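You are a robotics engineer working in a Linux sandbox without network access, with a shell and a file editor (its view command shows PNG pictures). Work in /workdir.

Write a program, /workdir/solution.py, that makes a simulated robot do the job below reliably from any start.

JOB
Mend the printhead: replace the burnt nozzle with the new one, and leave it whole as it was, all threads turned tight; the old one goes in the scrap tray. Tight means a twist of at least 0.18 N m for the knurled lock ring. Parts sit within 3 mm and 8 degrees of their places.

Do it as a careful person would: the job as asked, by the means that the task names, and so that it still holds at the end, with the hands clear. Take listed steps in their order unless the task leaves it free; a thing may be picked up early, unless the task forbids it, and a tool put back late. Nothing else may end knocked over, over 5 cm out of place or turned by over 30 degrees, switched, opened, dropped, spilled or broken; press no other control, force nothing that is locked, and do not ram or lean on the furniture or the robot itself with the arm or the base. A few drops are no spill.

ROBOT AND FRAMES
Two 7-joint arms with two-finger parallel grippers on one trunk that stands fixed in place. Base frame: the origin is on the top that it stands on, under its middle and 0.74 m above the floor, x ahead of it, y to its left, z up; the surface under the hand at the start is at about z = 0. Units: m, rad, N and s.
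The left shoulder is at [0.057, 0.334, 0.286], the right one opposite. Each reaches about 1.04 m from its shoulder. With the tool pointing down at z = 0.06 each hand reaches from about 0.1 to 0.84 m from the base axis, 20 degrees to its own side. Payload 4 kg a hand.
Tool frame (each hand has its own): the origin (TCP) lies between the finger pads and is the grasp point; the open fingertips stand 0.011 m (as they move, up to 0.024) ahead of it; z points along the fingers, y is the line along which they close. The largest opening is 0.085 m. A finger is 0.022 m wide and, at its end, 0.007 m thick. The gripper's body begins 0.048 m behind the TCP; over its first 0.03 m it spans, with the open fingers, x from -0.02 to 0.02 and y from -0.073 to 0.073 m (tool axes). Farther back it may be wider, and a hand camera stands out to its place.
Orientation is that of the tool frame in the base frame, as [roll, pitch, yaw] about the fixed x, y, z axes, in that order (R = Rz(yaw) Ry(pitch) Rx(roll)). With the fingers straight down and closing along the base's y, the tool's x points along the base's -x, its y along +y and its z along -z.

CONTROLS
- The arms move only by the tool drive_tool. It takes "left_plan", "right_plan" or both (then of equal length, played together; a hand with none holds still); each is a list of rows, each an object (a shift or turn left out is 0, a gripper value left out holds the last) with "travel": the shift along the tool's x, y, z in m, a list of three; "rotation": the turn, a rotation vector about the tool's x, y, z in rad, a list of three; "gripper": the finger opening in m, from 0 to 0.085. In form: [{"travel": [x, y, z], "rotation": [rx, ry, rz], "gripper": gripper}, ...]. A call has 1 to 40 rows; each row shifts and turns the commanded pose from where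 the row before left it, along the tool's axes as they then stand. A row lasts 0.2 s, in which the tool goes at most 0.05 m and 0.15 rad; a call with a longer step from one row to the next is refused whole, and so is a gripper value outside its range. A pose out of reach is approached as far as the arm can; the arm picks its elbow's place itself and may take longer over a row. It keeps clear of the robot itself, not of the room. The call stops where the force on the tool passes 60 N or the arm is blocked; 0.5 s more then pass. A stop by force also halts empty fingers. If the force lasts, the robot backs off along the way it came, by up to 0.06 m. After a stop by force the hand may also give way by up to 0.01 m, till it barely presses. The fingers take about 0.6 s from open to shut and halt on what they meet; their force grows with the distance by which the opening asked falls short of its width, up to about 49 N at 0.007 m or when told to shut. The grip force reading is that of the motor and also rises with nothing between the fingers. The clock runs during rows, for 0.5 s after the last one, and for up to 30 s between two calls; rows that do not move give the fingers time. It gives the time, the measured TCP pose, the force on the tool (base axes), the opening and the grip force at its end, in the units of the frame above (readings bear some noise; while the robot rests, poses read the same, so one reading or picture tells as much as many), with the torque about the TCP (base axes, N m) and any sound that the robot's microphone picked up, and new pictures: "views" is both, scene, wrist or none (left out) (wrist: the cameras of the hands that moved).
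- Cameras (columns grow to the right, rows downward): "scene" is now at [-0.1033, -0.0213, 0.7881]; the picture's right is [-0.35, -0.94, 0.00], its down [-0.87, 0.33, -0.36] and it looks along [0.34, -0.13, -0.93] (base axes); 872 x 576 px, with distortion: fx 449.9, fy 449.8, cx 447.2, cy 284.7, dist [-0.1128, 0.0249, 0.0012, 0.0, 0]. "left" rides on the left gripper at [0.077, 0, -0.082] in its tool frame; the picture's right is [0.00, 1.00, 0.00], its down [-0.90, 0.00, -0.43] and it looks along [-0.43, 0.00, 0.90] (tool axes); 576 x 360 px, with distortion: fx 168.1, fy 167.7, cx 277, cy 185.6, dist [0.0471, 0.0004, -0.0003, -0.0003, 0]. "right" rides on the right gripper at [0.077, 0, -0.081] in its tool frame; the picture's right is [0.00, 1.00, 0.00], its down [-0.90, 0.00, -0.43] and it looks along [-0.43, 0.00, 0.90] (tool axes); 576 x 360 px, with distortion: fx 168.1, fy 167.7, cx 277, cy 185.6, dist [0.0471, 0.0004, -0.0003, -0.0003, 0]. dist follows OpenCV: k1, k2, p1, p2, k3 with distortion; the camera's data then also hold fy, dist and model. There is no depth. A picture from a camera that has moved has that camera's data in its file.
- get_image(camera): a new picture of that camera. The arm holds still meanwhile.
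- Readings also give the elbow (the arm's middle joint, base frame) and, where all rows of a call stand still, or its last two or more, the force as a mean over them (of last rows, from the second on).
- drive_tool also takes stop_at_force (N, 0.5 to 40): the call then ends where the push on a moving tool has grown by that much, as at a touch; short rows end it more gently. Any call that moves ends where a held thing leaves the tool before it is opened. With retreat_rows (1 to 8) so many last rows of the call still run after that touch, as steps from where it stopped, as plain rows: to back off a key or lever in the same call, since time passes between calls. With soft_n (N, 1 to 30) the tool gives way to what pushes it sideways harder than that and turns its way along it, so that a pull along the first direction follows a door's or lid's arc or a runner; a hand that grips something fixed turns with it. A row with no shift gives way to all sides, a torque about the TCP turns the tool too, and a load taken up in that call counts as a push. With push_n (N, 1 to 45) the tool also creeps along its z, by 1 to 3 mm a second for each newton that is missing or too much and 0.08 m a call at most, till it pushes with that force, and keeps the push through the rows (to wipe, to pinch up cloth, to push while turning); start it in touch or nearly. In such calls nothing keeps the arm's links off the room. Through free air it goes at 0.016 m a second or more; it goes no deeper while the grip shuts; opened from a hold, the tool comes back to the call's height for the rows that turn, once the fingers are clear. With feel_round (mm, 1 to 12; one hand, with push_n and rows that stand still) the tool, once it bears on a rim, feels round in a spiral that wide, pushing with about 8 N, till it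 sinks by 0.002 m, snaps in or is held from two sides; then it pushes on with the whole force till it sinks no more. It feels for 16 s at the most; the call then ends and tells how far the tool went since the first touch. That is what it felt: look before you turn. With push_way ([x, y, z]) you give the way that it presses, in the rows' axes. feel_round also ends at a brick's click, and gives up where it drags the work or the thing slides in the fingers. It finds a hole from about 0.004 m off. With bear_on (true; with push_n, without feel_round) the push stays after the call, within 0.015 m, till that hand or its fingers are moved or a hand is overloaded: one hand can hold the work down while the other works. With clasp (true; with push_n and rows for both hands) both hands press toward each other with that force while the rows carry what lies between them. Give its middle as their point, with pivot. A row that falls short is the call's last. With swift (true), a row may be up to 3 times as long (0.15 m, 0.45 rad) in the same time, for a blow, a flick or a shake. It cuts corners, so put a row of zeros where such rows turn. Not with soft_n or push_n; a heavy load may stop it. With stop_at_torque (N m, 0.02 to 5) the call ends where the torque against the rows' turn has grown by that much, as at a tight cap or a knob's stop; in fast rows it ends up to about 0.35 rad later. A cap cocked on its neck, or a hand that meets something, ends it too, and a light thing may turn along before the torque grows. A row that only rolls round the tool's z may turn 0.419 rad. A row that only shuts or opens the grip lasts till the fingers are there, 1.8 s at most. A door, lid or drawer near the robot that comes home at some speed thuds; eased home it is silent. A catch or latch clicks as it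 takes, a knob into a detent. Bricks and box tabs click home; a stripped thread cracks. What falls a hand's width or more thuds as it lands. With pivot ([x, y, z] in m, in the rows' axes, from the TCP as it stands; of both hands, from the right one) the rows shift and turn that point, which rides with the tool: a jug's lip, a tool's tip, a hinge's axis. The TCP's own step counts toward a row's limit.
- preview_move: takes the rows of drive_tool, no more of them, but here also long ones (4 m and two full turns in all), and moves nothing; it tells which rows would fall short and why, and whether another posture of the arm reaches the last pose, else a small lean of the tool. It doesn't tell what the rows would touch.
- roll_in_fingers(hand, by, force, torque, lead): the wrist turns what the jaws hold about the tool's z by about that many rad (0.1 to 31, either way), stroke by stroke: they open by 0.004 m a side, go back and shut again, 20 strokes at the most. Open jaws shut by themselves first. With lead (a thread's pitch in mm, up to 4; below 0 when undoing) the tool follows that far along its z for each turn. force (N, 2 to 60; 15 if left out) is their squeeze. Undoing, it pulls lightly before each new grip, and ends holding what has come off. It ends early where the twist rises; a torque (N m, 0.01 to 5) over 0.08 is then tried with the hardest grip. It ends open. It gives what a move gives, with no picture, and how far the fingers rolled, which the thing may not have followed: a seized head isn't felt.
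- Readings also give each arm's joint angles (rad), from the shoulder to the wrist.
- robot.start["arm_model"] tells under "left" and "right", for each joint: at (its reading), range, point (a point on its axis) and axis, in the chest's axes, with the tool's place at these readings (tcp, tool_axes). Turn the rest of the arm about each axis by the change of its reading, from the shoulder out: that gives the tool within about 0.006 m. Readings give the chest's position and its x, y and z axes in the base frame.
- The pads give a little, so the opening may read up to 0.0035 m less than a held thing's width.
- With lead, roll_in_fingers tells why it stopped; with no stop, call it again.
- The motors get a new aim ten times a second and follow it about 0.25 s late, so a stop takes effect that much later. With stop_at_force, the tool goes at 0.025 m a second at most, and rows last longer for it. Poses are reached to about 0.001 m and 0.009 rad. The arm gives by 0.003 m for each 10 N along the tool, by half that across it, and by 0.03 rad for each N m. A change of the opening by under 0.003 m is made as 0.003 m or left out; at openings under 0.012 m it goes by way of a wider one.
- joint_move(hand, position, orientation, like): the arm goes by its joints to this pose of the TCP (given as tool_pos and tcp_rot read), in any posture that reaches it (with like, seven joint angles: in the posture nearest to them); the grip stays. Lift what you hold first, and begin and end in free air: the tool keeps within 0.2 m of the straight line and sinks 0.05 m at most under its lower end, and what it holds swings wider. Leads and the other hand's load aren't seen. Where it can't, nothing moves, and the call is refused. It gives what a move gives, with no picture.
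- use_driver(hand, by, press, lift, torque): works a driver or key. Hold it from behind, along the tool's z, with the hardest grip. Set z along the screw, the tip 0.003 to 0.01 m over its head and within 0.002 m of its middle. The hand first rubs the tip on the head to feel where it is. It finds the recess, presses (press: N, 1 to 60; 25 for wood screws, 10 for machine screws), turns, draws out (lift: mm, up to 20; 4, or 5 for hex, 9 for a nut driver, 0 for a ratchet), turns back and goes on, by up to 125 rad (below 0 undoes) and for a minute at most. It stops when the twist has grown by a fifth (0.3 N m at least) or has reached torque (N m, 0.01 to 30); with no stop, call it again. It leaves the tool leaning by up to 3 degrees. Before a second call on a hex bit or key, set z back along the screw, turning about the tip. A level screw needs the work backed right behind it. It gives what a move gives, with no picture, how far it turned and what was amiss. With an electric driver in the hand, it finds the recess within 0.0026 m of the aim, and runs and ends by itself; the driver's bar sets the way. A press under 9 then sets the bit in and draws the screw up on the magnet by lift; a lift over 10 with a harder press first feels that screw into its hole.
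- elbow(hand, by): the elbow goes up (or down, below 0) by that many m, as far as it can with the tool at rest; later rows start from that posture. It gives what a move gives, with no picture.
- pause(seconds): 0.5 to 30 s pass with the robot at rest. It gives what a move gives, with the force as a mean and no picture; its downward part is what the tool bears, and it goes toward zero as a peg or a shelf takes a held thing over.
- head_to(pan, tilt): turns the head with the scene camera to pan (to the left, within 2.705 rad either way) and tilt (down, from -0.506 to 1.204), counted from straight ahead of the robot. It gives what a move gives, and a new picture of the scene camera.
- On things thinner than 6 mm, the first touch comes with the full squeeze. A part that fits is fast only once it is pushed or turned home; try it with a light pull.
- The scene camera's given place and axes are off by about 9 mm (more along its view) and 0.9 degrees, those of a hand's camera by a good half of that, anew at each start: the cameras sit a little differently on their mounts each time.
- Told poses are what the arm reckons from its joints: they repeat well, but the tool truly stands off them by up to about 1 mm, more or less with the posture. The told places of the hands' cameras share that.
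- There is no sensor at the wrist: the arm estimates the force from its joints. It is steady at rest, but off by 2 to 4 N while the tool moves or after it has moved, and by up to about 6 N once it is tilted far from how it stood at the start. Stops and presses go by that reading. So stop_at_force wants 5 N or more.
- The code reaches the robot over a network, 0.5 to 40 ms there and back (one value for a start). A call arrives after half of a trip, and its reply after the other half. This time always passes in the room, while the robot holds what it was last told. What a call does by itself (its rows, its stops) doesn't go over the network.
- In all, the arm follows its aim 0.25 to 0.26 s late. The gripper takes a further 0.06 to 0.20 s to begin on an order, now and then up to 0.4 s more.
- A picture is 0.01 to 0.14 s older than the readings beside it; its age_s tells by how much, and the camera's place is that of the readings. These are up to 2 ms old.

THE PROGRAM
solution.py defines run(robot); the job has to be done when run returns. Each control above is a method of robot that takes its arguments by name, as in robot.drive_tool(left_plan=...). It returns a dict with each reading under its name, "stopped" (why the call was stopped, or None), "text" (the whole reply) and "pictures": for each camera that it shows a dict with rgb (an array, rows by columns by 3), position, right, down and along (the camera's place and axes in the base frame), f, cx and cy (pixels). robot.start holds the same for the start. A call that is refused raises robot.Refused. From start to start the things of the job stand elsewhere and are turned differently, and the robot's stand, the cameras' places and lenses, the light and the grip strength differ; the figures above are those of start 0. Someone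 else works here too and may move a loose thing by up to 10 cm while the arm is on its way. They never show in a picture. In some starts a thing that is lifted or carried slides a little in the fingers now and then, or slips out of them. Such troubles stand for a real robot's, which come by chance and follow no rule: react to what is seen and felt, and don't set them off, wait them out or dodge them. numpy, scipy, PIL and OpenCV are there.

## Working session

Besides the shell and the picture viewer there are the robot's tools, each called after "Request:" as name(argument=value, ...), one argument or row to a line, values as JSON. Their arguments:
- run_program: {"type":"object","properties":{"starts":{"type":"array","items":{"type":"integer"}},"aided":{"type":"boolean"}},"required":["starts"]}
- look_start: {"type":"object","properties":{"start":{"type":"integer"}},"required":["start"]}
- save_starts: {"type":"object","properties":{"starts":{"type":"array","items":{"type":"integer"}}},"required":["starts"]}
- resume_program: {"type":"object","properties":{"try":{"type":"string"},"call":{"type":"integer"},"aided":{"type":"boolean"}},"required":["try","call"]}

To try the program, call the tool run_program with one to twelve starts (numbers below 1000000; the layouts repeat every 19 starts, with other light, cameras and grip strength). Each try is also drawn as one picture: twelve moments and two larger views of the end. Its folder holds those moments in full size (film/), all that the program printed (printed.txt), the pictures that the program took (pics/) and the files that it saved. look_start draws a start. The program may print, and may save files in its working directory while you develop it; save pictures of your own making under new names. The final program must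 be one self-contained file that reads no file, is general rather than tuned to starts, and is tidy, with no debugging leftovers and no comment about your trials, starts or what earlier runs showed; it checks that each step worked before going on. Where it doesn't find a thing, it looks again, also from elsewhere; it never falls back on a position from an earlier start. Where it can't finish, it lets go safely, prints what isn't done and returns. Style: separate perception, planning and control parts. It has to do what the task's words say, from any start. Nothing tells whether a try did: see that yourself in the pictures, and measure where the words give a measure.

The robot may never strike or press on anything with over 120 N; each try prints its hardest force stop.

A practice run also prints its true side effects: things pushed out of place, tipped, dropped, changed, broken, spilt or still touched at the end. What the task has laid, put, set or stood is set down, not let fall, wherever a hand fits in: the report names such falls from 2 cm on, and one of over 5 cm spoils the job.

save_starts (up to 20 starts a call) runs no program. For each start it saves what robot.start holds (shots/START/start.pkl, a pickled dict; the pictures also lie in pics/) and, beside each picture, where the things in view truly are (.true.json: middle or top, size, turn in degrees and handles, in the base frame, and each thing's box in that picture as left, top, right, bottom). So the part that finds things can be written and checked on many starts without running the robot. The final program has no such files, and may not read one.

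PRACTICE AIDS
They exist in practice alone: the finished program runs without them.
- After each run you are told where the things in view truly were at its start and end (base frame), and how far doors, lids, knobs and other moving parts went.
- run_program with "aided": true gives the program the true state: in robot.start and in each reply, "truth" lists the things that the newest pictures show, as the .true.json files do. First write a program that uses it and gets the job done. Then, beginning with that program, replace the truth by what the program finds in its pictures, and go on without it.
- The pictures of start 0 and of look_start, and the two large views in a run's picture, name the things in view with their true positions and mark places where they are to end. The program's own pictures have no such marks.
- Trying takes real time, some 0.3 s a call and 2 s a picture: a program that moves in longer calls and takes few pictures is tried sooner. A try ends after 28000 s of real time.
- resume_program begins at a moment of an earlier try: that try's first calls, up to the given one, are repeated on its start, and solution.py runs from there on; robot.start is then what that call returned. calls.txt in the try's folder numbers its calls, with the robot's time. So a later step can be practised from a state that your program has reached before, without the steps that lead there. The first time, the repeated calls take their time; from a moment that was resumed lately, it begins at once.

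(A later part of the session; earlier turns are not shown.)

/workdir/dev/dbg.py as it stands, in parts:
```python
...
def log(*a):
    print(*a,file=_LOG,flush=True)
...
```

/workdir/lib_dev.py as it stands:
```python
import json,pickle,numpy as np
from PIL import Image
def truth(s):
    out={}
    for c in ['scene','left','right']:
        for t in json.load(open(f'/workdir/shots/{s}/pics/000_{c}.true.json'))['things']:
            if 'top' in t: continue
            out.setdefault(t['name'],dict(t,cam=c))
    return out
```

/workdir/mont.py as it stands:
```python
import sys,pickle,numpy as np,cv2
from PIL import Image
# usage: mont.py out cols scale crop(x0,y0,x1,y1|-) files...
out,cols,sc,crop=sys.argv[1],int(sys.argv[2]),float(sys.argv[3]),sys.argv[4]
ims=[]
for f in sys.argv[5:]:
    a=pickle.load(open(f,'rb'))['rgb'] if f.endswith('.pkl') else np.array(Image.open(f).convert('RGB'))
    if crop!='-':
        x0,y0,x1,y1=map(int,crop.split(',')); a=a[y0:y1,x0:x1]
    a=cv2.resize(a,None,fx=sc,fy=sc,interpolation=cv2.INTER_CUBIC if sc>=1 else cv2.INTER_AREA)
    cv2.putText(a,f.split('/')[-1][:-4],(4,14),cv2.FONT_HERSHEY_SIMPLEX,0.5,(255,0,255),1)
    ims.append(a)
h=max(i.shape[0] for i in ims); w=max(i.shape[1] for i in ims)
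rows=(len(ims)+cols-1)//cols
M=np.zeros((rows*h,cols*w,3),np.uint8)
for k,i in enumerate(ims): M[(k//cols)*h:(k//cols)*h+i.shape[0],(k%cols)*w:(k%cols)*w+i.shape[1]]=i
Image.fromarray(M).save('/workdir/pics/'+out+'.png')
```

View /workdir/pics/a.png

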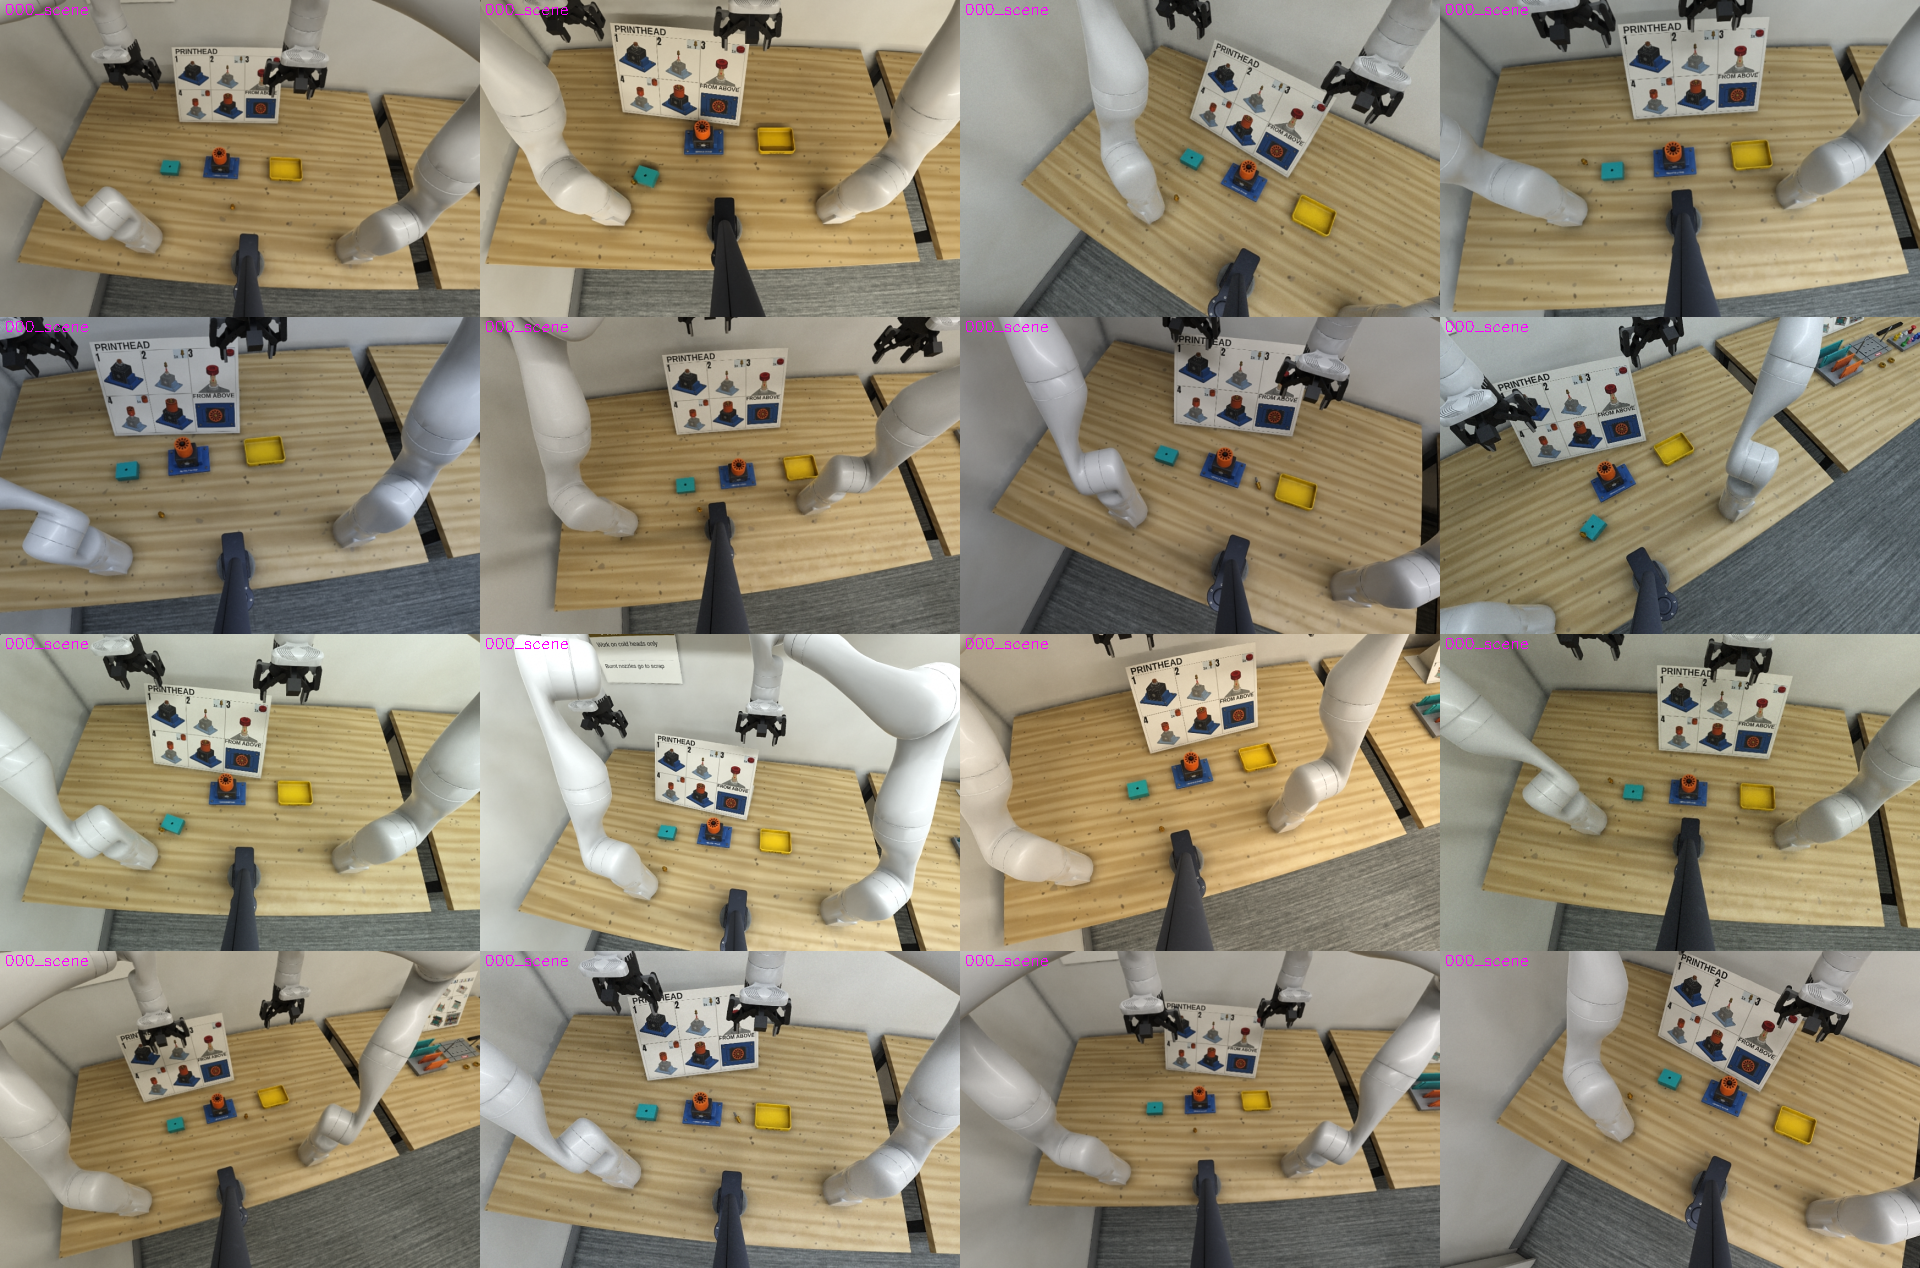

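```bash
cd /workdir && python3 mont.py a 8 3 245,150,325,260 runs/011_start{0,4,5,6,8,10,14,15}/01_duct_grip.pkl runs/011_start{0,4,5,6,8,10,14,15}/09_ring_down.pkl runs/011_start{0,4,5,6,10,14,15}/15_new_hover.pkl runs/009_start1/*new_hover.pkl runs/011_start{0,4,5,6,10,14,15}/18_new_up.pkl runs/009_start1/*new_up.pkl; ls runs/009_start1
```

```text
00_s.pkl
01_duct_grip.pkl
02_duct_up.pkl
03_duct_low.pkl
04_duct_down.pkl
05_ring_pre.pkl
06_ring_off.pkl
07_ring_up.pkl
08_ring_low.pkl
09_ring_down.pkl
10_burnt_grip.pkl
11_burnt_up.pkl
12_burnt_low.pkl
13_burnt_down.pkl
14_s.pkl
15_new_hover.pkl
16_new_pre.pkl
17_new_grip.pkl
18_new_up.pkl
19_new_over.pkl
20_new_in.pkl
21_new_done.pkl
22_ring_hover.pkl
23_ring_up2.pkl
24_ring_over.pkl
25_ring_on.pkl
26_ring_tight.pkl
27_ring_tight.pkl
28_ring_tight.pkl
29_ring_tight.pkl
30_ring_tight.pkl
31_ring_tight.pkl
32_ring_tight.pkl
33_ring_tight.pkl
34_duct_hover.pkl
35_duct_up2.pkl
36_duct_over.pkl
37_duct_on.pkl
38_duct_pressed.pkl
39_duct_done.pkl
calls.txt
film
film.png
pics
printed.txt
solution.py
```

View /workdir/pics/a.png

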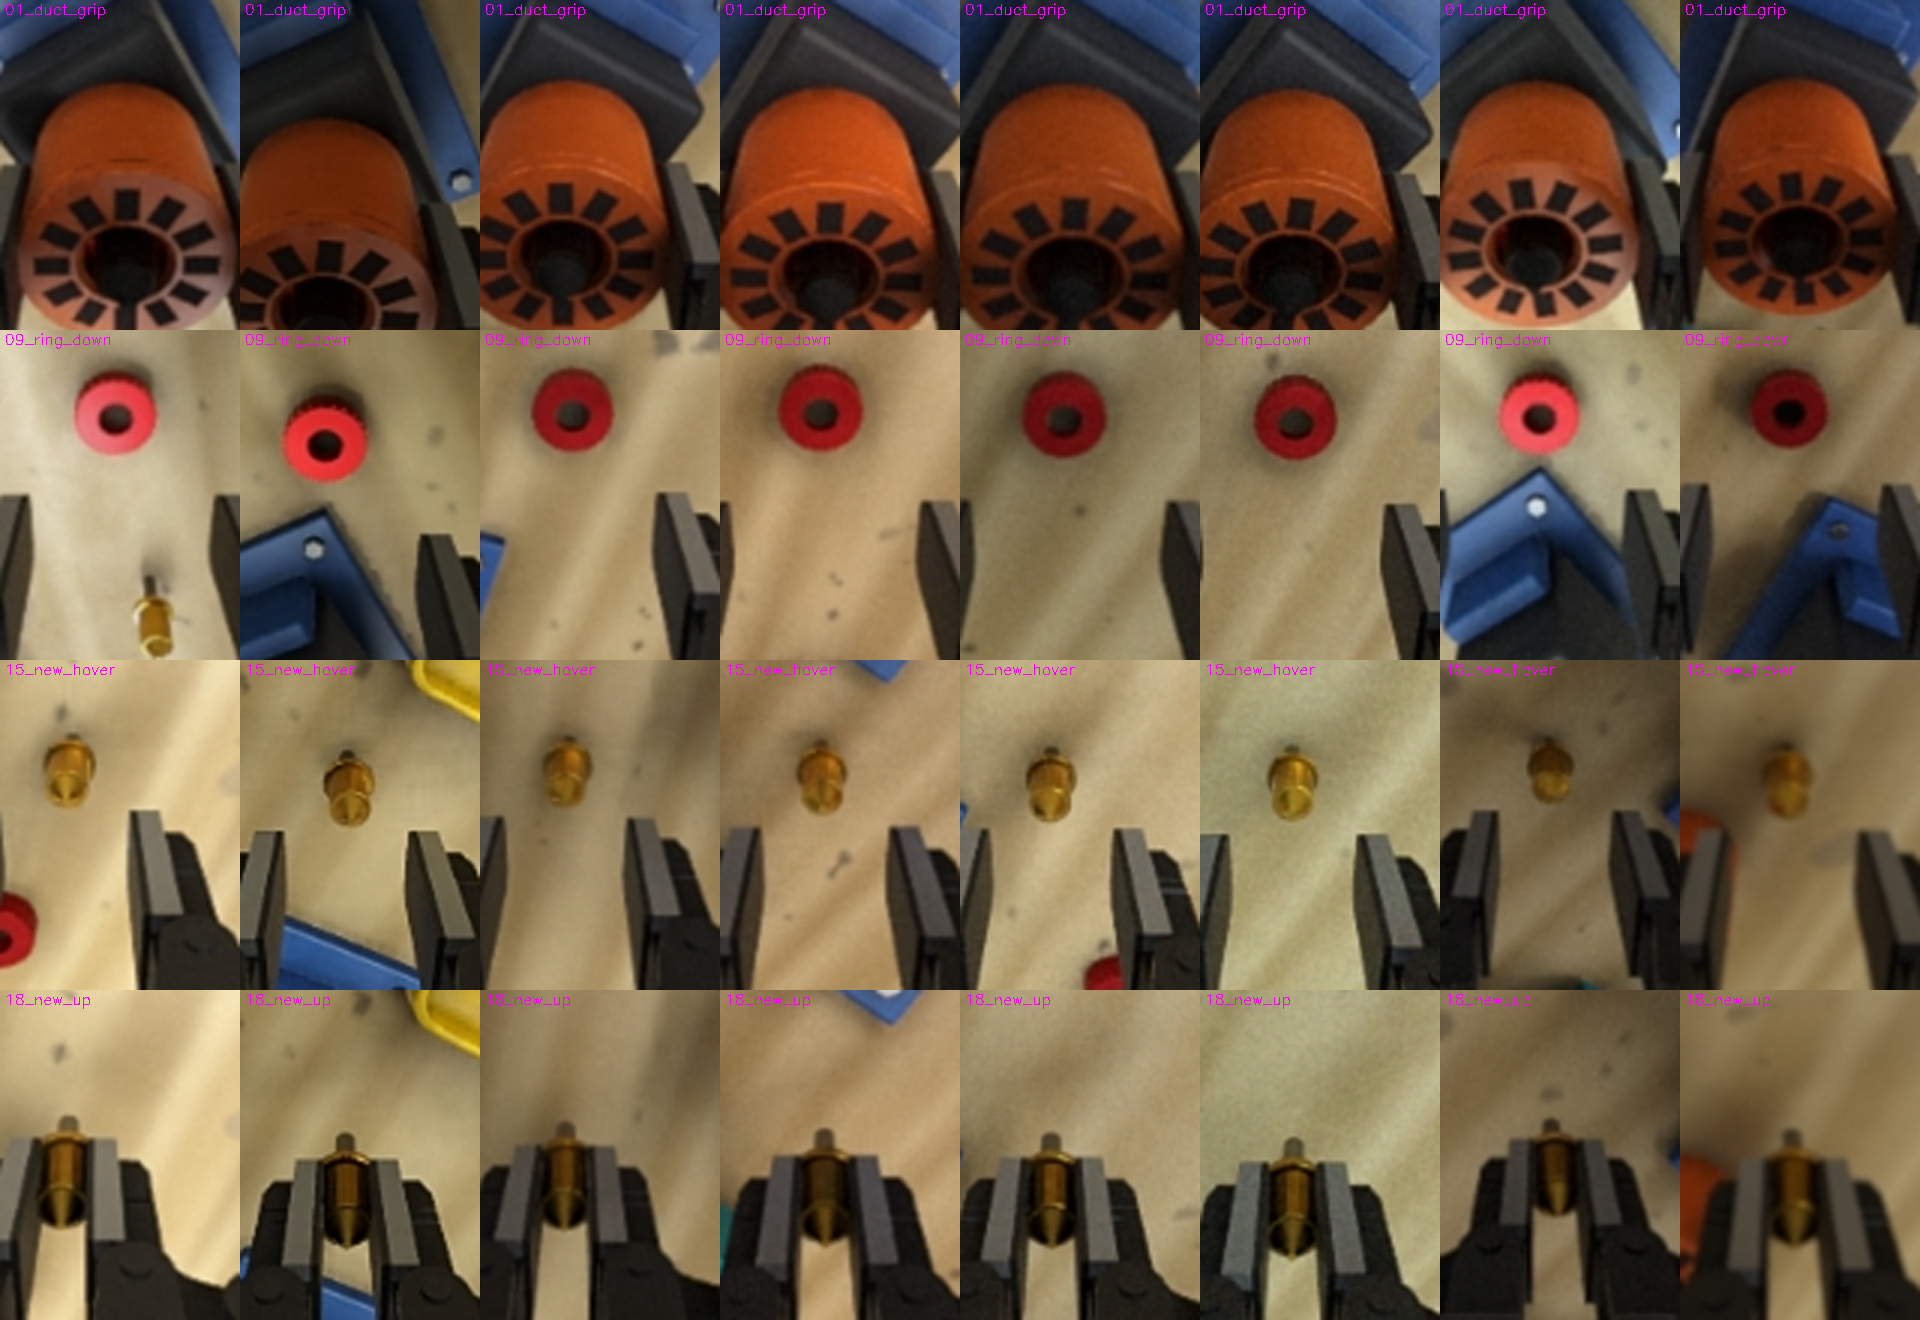

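```bash
cd /workdir && cat > dev/hist.py <<'EOF'
import glob,pickle,numpy as np,cv2
from PIL import Image
def table(rgb):
    a=rgb[::4,::4].reshape(-1,3).astype(np.float32)
    r,g,b=a.T
    m=(r>60)&(r<250)&(g>0.68*r)&(g<1.08*r)&(b<0.86*g)&(b>0.42*g)
    return np.median(a[m],0),m.mean()
def acc(ims):
    H=np.zeros((400,400)); C=np.zeros((400,400,3)); T=[]
    for a in ims:
        t,f=table(a); T.append((*t,f))
        n=(cv2.GaussianBlur(a.astype(np.float32),(0,0),0.6)+4)/(t+4)
        n=n.reshape(-1,3); m=n.max(1)>0.22; 
        u=np.log(n[m,0]/n[m,1]); v=np.log(n[m,1]/n[m,2])
        i=np.clip(((u+2)*80).astype(int),0,399); j=np.clip(((3-v)*80).astype(int),0,399)
        np.add.at(H,(j,i),1); np.add.at(C,(j,i),a.reshape(-1,3)[m])
    col=C/np.maximum(H,1)[...,None]; col=col/np.maximum(col.max(-1,keepdims=True),1)*255
    im=(col*np.clip(np.log10(H+1)/3.2,0,1)[...,None]).astype(np.uint8)
    im=cv2.resize(im,None,fx=2.2,fy=2.2,interpolation=cv2.INTER_NEAREST)
    for k in np.arange(-2,3.1,0.5):
        cv2.line(im,(int((k+2)*176),0),(int((k+2)*176),880),(90,90,90),1); cv2.line(im,(0,int((3-k)*176)),(880,int((3-k)*176)),(90,90,90),1)
        cv2.putText(im,f'{k}',(int((k+2)*176),870),0,0.45,(255,255,255)); cv2.putText(im,f'{k}',(0,int((3-k)*176)),0,0.45,(255,255,255))
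    T=np.array(T); print(np.percentile(np.c_[T,T[:,1]/T[:,0],T[:,2]/T[:,1]],[0,5,50,95,100],axis=0).round(2))
    return im
w=[pickle.load(open(f,'rb')) for f in glob.glob('runs/011_*/*.pkl')+glob.glob('runs/009_*/*.pkl')]
a=acc([d['rgb'] for d in w if d['cam']!='scene'])
b=acc([np.array(Image.open(f).convert('RGB')) for f in glob.glob('shots/*/pics/000_scene.png') if '/18/' not in f])
Image.fromarray(np.hstack([a,b])).save('pics/a.png')
EOF
python3 dev/hist.py
```

```text
[[117.   100.    69.     0.33   0.76   0.63]
 [129.8  110.8   78.     0.44   0.78   0.65]
 [172.   148.   104.     0.59   0.87   0.72]
 [205.   185.9  137.2    0.74   0.93   0.75]
 [221.   200.   151.     0.78   0.96   0.76]]
[[121.   101.    69.     0.29   0.79   0.63]
 [127.4  111.55  75.     0.33   0.83   0.66]
 [152.5  132.    92.     0.44   0.86   0.7 ]
 [188.15 162.75 117.3    0.51   0.91   0.74]
 [209.   179.   125.     0.56   0.93   0.77]]
```

View /workdir/pics/a.png

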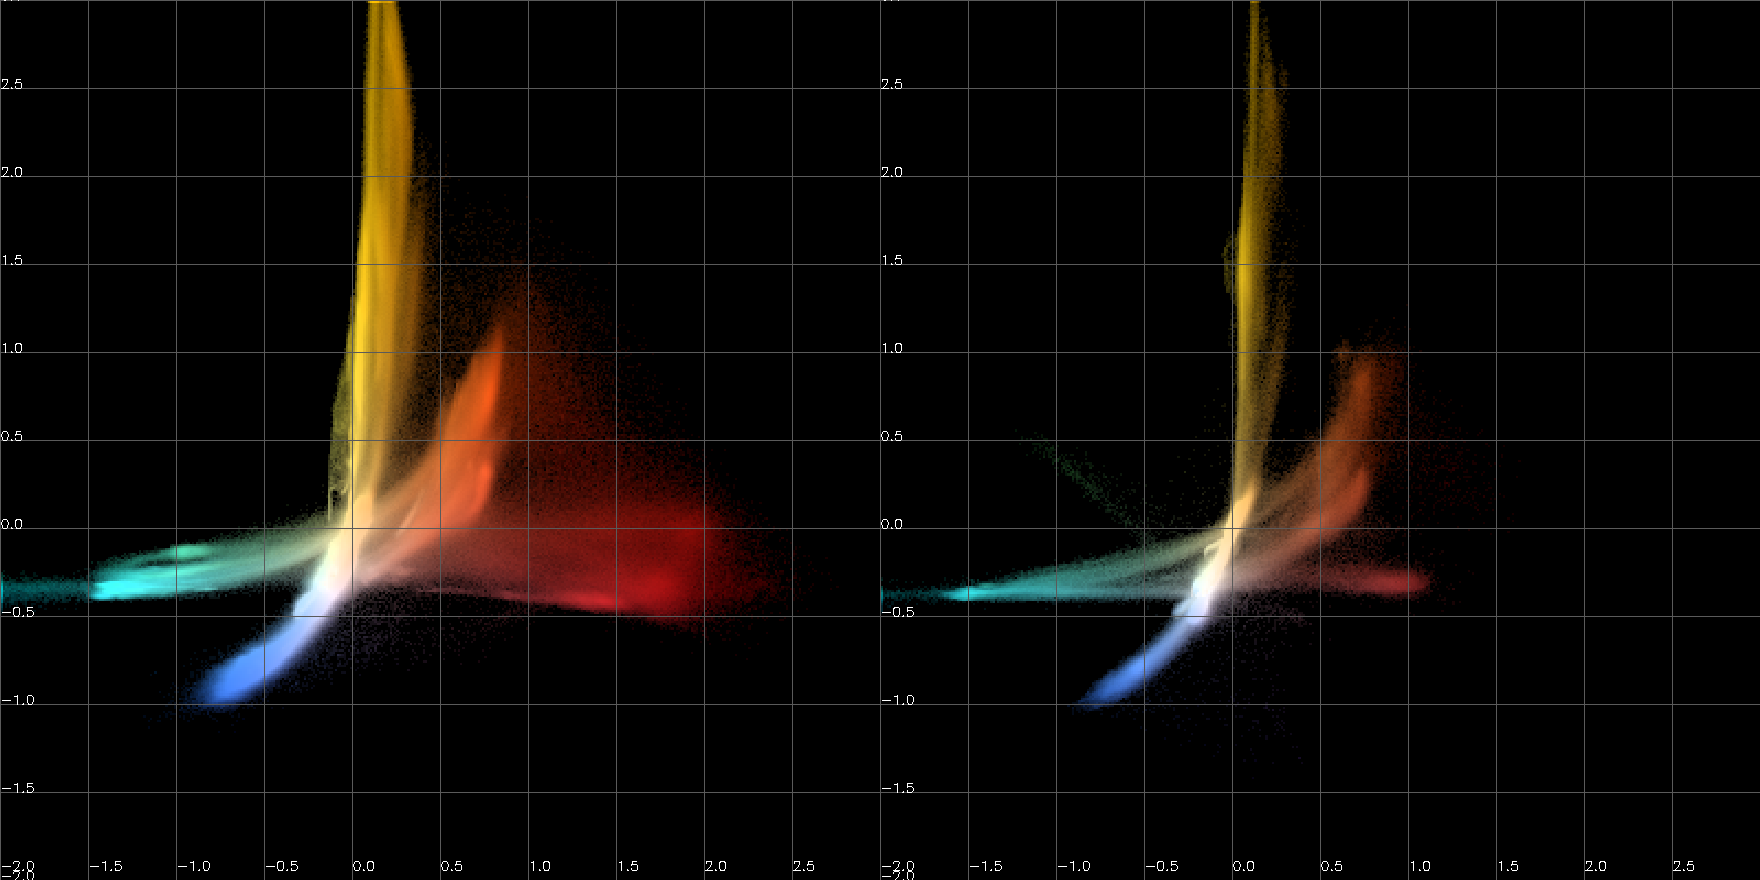

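```bash
cd /workdir && python3 -c "
from lib_dev import *
for s in list(range(18))+[37]:
    t=truth(s); P=np.array(t['fan duct']['centre'])
    f=lambda n:(np.round(np.array(t[n]['centre'])-P*[1,1,0],3).tolist(),t[n]['yaw']) if n in t else None
    print(s,P[:2],'leaf',f('printhead leaflet'),'tray',f('scrap tray'),'new',f('new nozzle')[0], [f(n) for n in t if 'holder' in n])
print({k:v['size'] for k,v in t.items()})
"; python3 -c "
import pickle;d=pickle.load(open('/workdir/shots/0/start.pkl','rb'));print(d.keys());print({k:(v if k!='rgb' else v.shape) for k,v in d['pictures']['left'].items()})"
```

```text
0 [0.29  0.065] leaf ([0.332, -0.073, 0.133], -90.0) tray ([0.0, -0.24, 0.013], -90.0) new [-0.132, -0.014, 0.023] [([-0.02, 0.19, 0.014], -90.0)]
1 [0.34  0.115] leaf ([0.313, -0.003, 0.133], -88.0) tray ([0.0, -0.24, 0.013], -90.0) new [-0.16, -0.055, 0.023] [([-0.02, 0.19, 0.014], -90.0)]
2 [0.29  0.065] leaf ([0.188, 0.074, 0.133], -98.0) tray ([0.0, -0.24, 0.013], -90.0) new [-0.149, 0.209, 0.029] [([-0.125, 0.179, 0.014], -108.0)]
3 [0.29  0.115] leaf ([0.205, 0.077, 0.133], -96.0) tray ([0.0, -0.24, 0.013], -90.0) new [-0.166, 0.155, 0.023] [([-0.02, 0.19, 0.014], -90.0)]
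4 [0.24  0.065] leaf ([0.249, -0.092, 0.133], -82.0) tray ([0.0, -0.24, 0.013], -90.0) new [0.041, -0.142, 0.023] [([-0.02, 0.19, 0.014], -90.0)]
5 [ 0.29  -0.085] leaf ([0.221, -0.078, 0.133], -87.0) tray ([0.0, -0.24, 0.013], -90.0) new [-0.175, 0.138, 0.023] [([-0.02, 0.19, 0.014], -90.0)]
6 [ 0.29  -0.035] leaf ([0.23, -0.002, 0.133], -105.0) tray ([0.0, -0.24, 0.013], -90.0) new [-0.041, 0.098, 0.023] [([-0.02, 0.19, 0.014], -90.0)]
7 [0.19  0.015] leaf ([0.258, -0.084, 0.133], -90.0) tray ([0.0, -0.24, 0.013], -90.0) new [0.015, 0.278, 0.023] [([-0.02, 0.19, 0.014], -90.0)]
8 [ 0.29  -0.035] leaf ([0.265, 0.068, 0.133], -87.0) tray ([0.0, -0.24, 0.013], -90.0) new [-0.166, 0.007, 0.023] [([-0.02, 0.19, 0.014], -90.0)]
9 [0.34  0.115] leaf ([0.198, 0.028, 0.133], -96.0) tray ([0.0, -0.24, 0.013], -90.0) new [-0.175, 0.081, 0.023] [([-0.02, 0.19, 0.014], -90.0)]
10 [ 0.34  -0.035] leaf ([0.235, 0.111, 0.133], -89.0) tray ([0.0, -0.24, 0.013], -90.0) new [-0.065, -0.098, 0.023] [([-0.02, 0.19, 0.014], -90.0)]
11 [ 0.19  -0.085] leaf ([0.292, 0.003, 0.133], -92.0) tray ([0.0, -0.24, 0.013], -90.0) new [-0.115, 0.148, 0.023] []
12 [0.34  0.115] leaf ([0.225, -0.002, 0.133], -89.0) tray ([0.0, -0.24, 0.013], -90.0) new [-0.056, 0.121, 0.023] [([-0.02, 0.19, 0.014], -90.0)]
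13 [0.29  0.115] leaf ([0.255, 0.039, 0.133], -77.0) tray ([0.0, -0.24, 0.013], -90.0) new [-0.01, -0.12, 0.008] [([-0.02, 0.19, 0.014], -90.0)]
14 [0.34  0.015] leaf ([0.252, -0.066, 0.133], -100.0) tray ([0.0, -0.24, 0.013], -90.0) new [-0.128, 0.022, 0.023] [([-0.02, 0.19, 0.014], -90.0)]
15 [ 0.24  -0.085] leaf ([0.26, -0.121, 0.133], -95.0) tray ([0.0, -0.24, 0.013], -90.0) new [0.099, 0.071, 0.023] [([-0.02, 0.19, 0.014], -90.0)]
16 [ 0.34  -0.035] leaf ([0.243, -0.002, 0.133], -107.0) tray ([0.0, -0.24, 0.013], -90.0) new [-0.126, 0.151, 0.031] [([-0.115, 0.117, 0.014], -65.0)]
17 [0.29  0.115] leaf ([0.24, -0.045, 0.133], -70.0) tray ([0.0, -0.24, 0.013], -90.0) new [-0.227, -0.011, 0.023] [([-0.02, 0.19, 0.014], -90.0)]
37 [0.29  0.065] leaf ([0.196, 0.092, 0.133], -99.0) tray ([0.0, -0.24, 0.013], -90.0) new [-0.132, 0.278, 0.023] [([-0.02, 0.19, 0.014], -90.0)]
{'new nozzle': [0.017, 0.017, 0.045], 'knurled lock ring': [0.03, 0.03, 0.013], 'fan duct': [0.046, 0.046, 0.042], 'burnt nozzle': [0.017, 0.017, 0.045], 'printhead leaflet': [0.42, 0.193, 0.265], 'nozzle holder': [0.064, 0.05, 0.028], 'scrap tray': [0.12, 0.09, 0.025]}
dict_keys(['stopped', 'text', 'time', 'left_tool_pos', 'left_tcp_rot', 'left_contact_force', 'left_ft_torque', 'left_grip_width', 'left_grasp_force', 'left_joint angles', 'left_elbow', 'right_tool_pos', 'right_tcp_rot', 'right_contact_force', 'right_ft_torque', 'right_grip_width', 'right_grasp_force', 'right_joint angles', 'right_elbow', 'chest position', 'chest axes', 'head pan, tilt', 'pictures', 'arm_model'])
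{'position': array([0.3947, 0.2703, 0.42  ]), 'right': array([-1.e-04,  1.e+00,  2.e-04]), 'down': array([ 9.026e-01, -1.000e-04,  4.304e-01]), 'along': array([ 4.304e-01,  2.000e-04, -9.026e-01]), 'f': 168.1, 'cx': 277.0, 'cy': 185.6, 'fy': 167.7, 'dist': array([ 0.0471,  0.0004, -0.0003, -0.0003,  0.    ]), 'model': 'radial', 'age_s': 0.049, 'rgb': (360, 576, 3)}
```

```bash
cd /workdir && ls src dev runs | head -80
```

```text
dev:
aided1.py
arm.py
base.py
dbg.py
e1.py
e2.py
e3.py
e4.py
e5.py
e6.py
geo1.py
hist.py
kin0.py
sum1.py

runs:
002_start0
003_start0
004_start0
005_start10
006_start18
006_start37
008_start1
009_start1
010_start1
011_start0
011_start10
011_start14
011_start15
011_start4
011_start5
011_start6
011_start8

src:
00_head.py
30_planning.py
40_control.py
```

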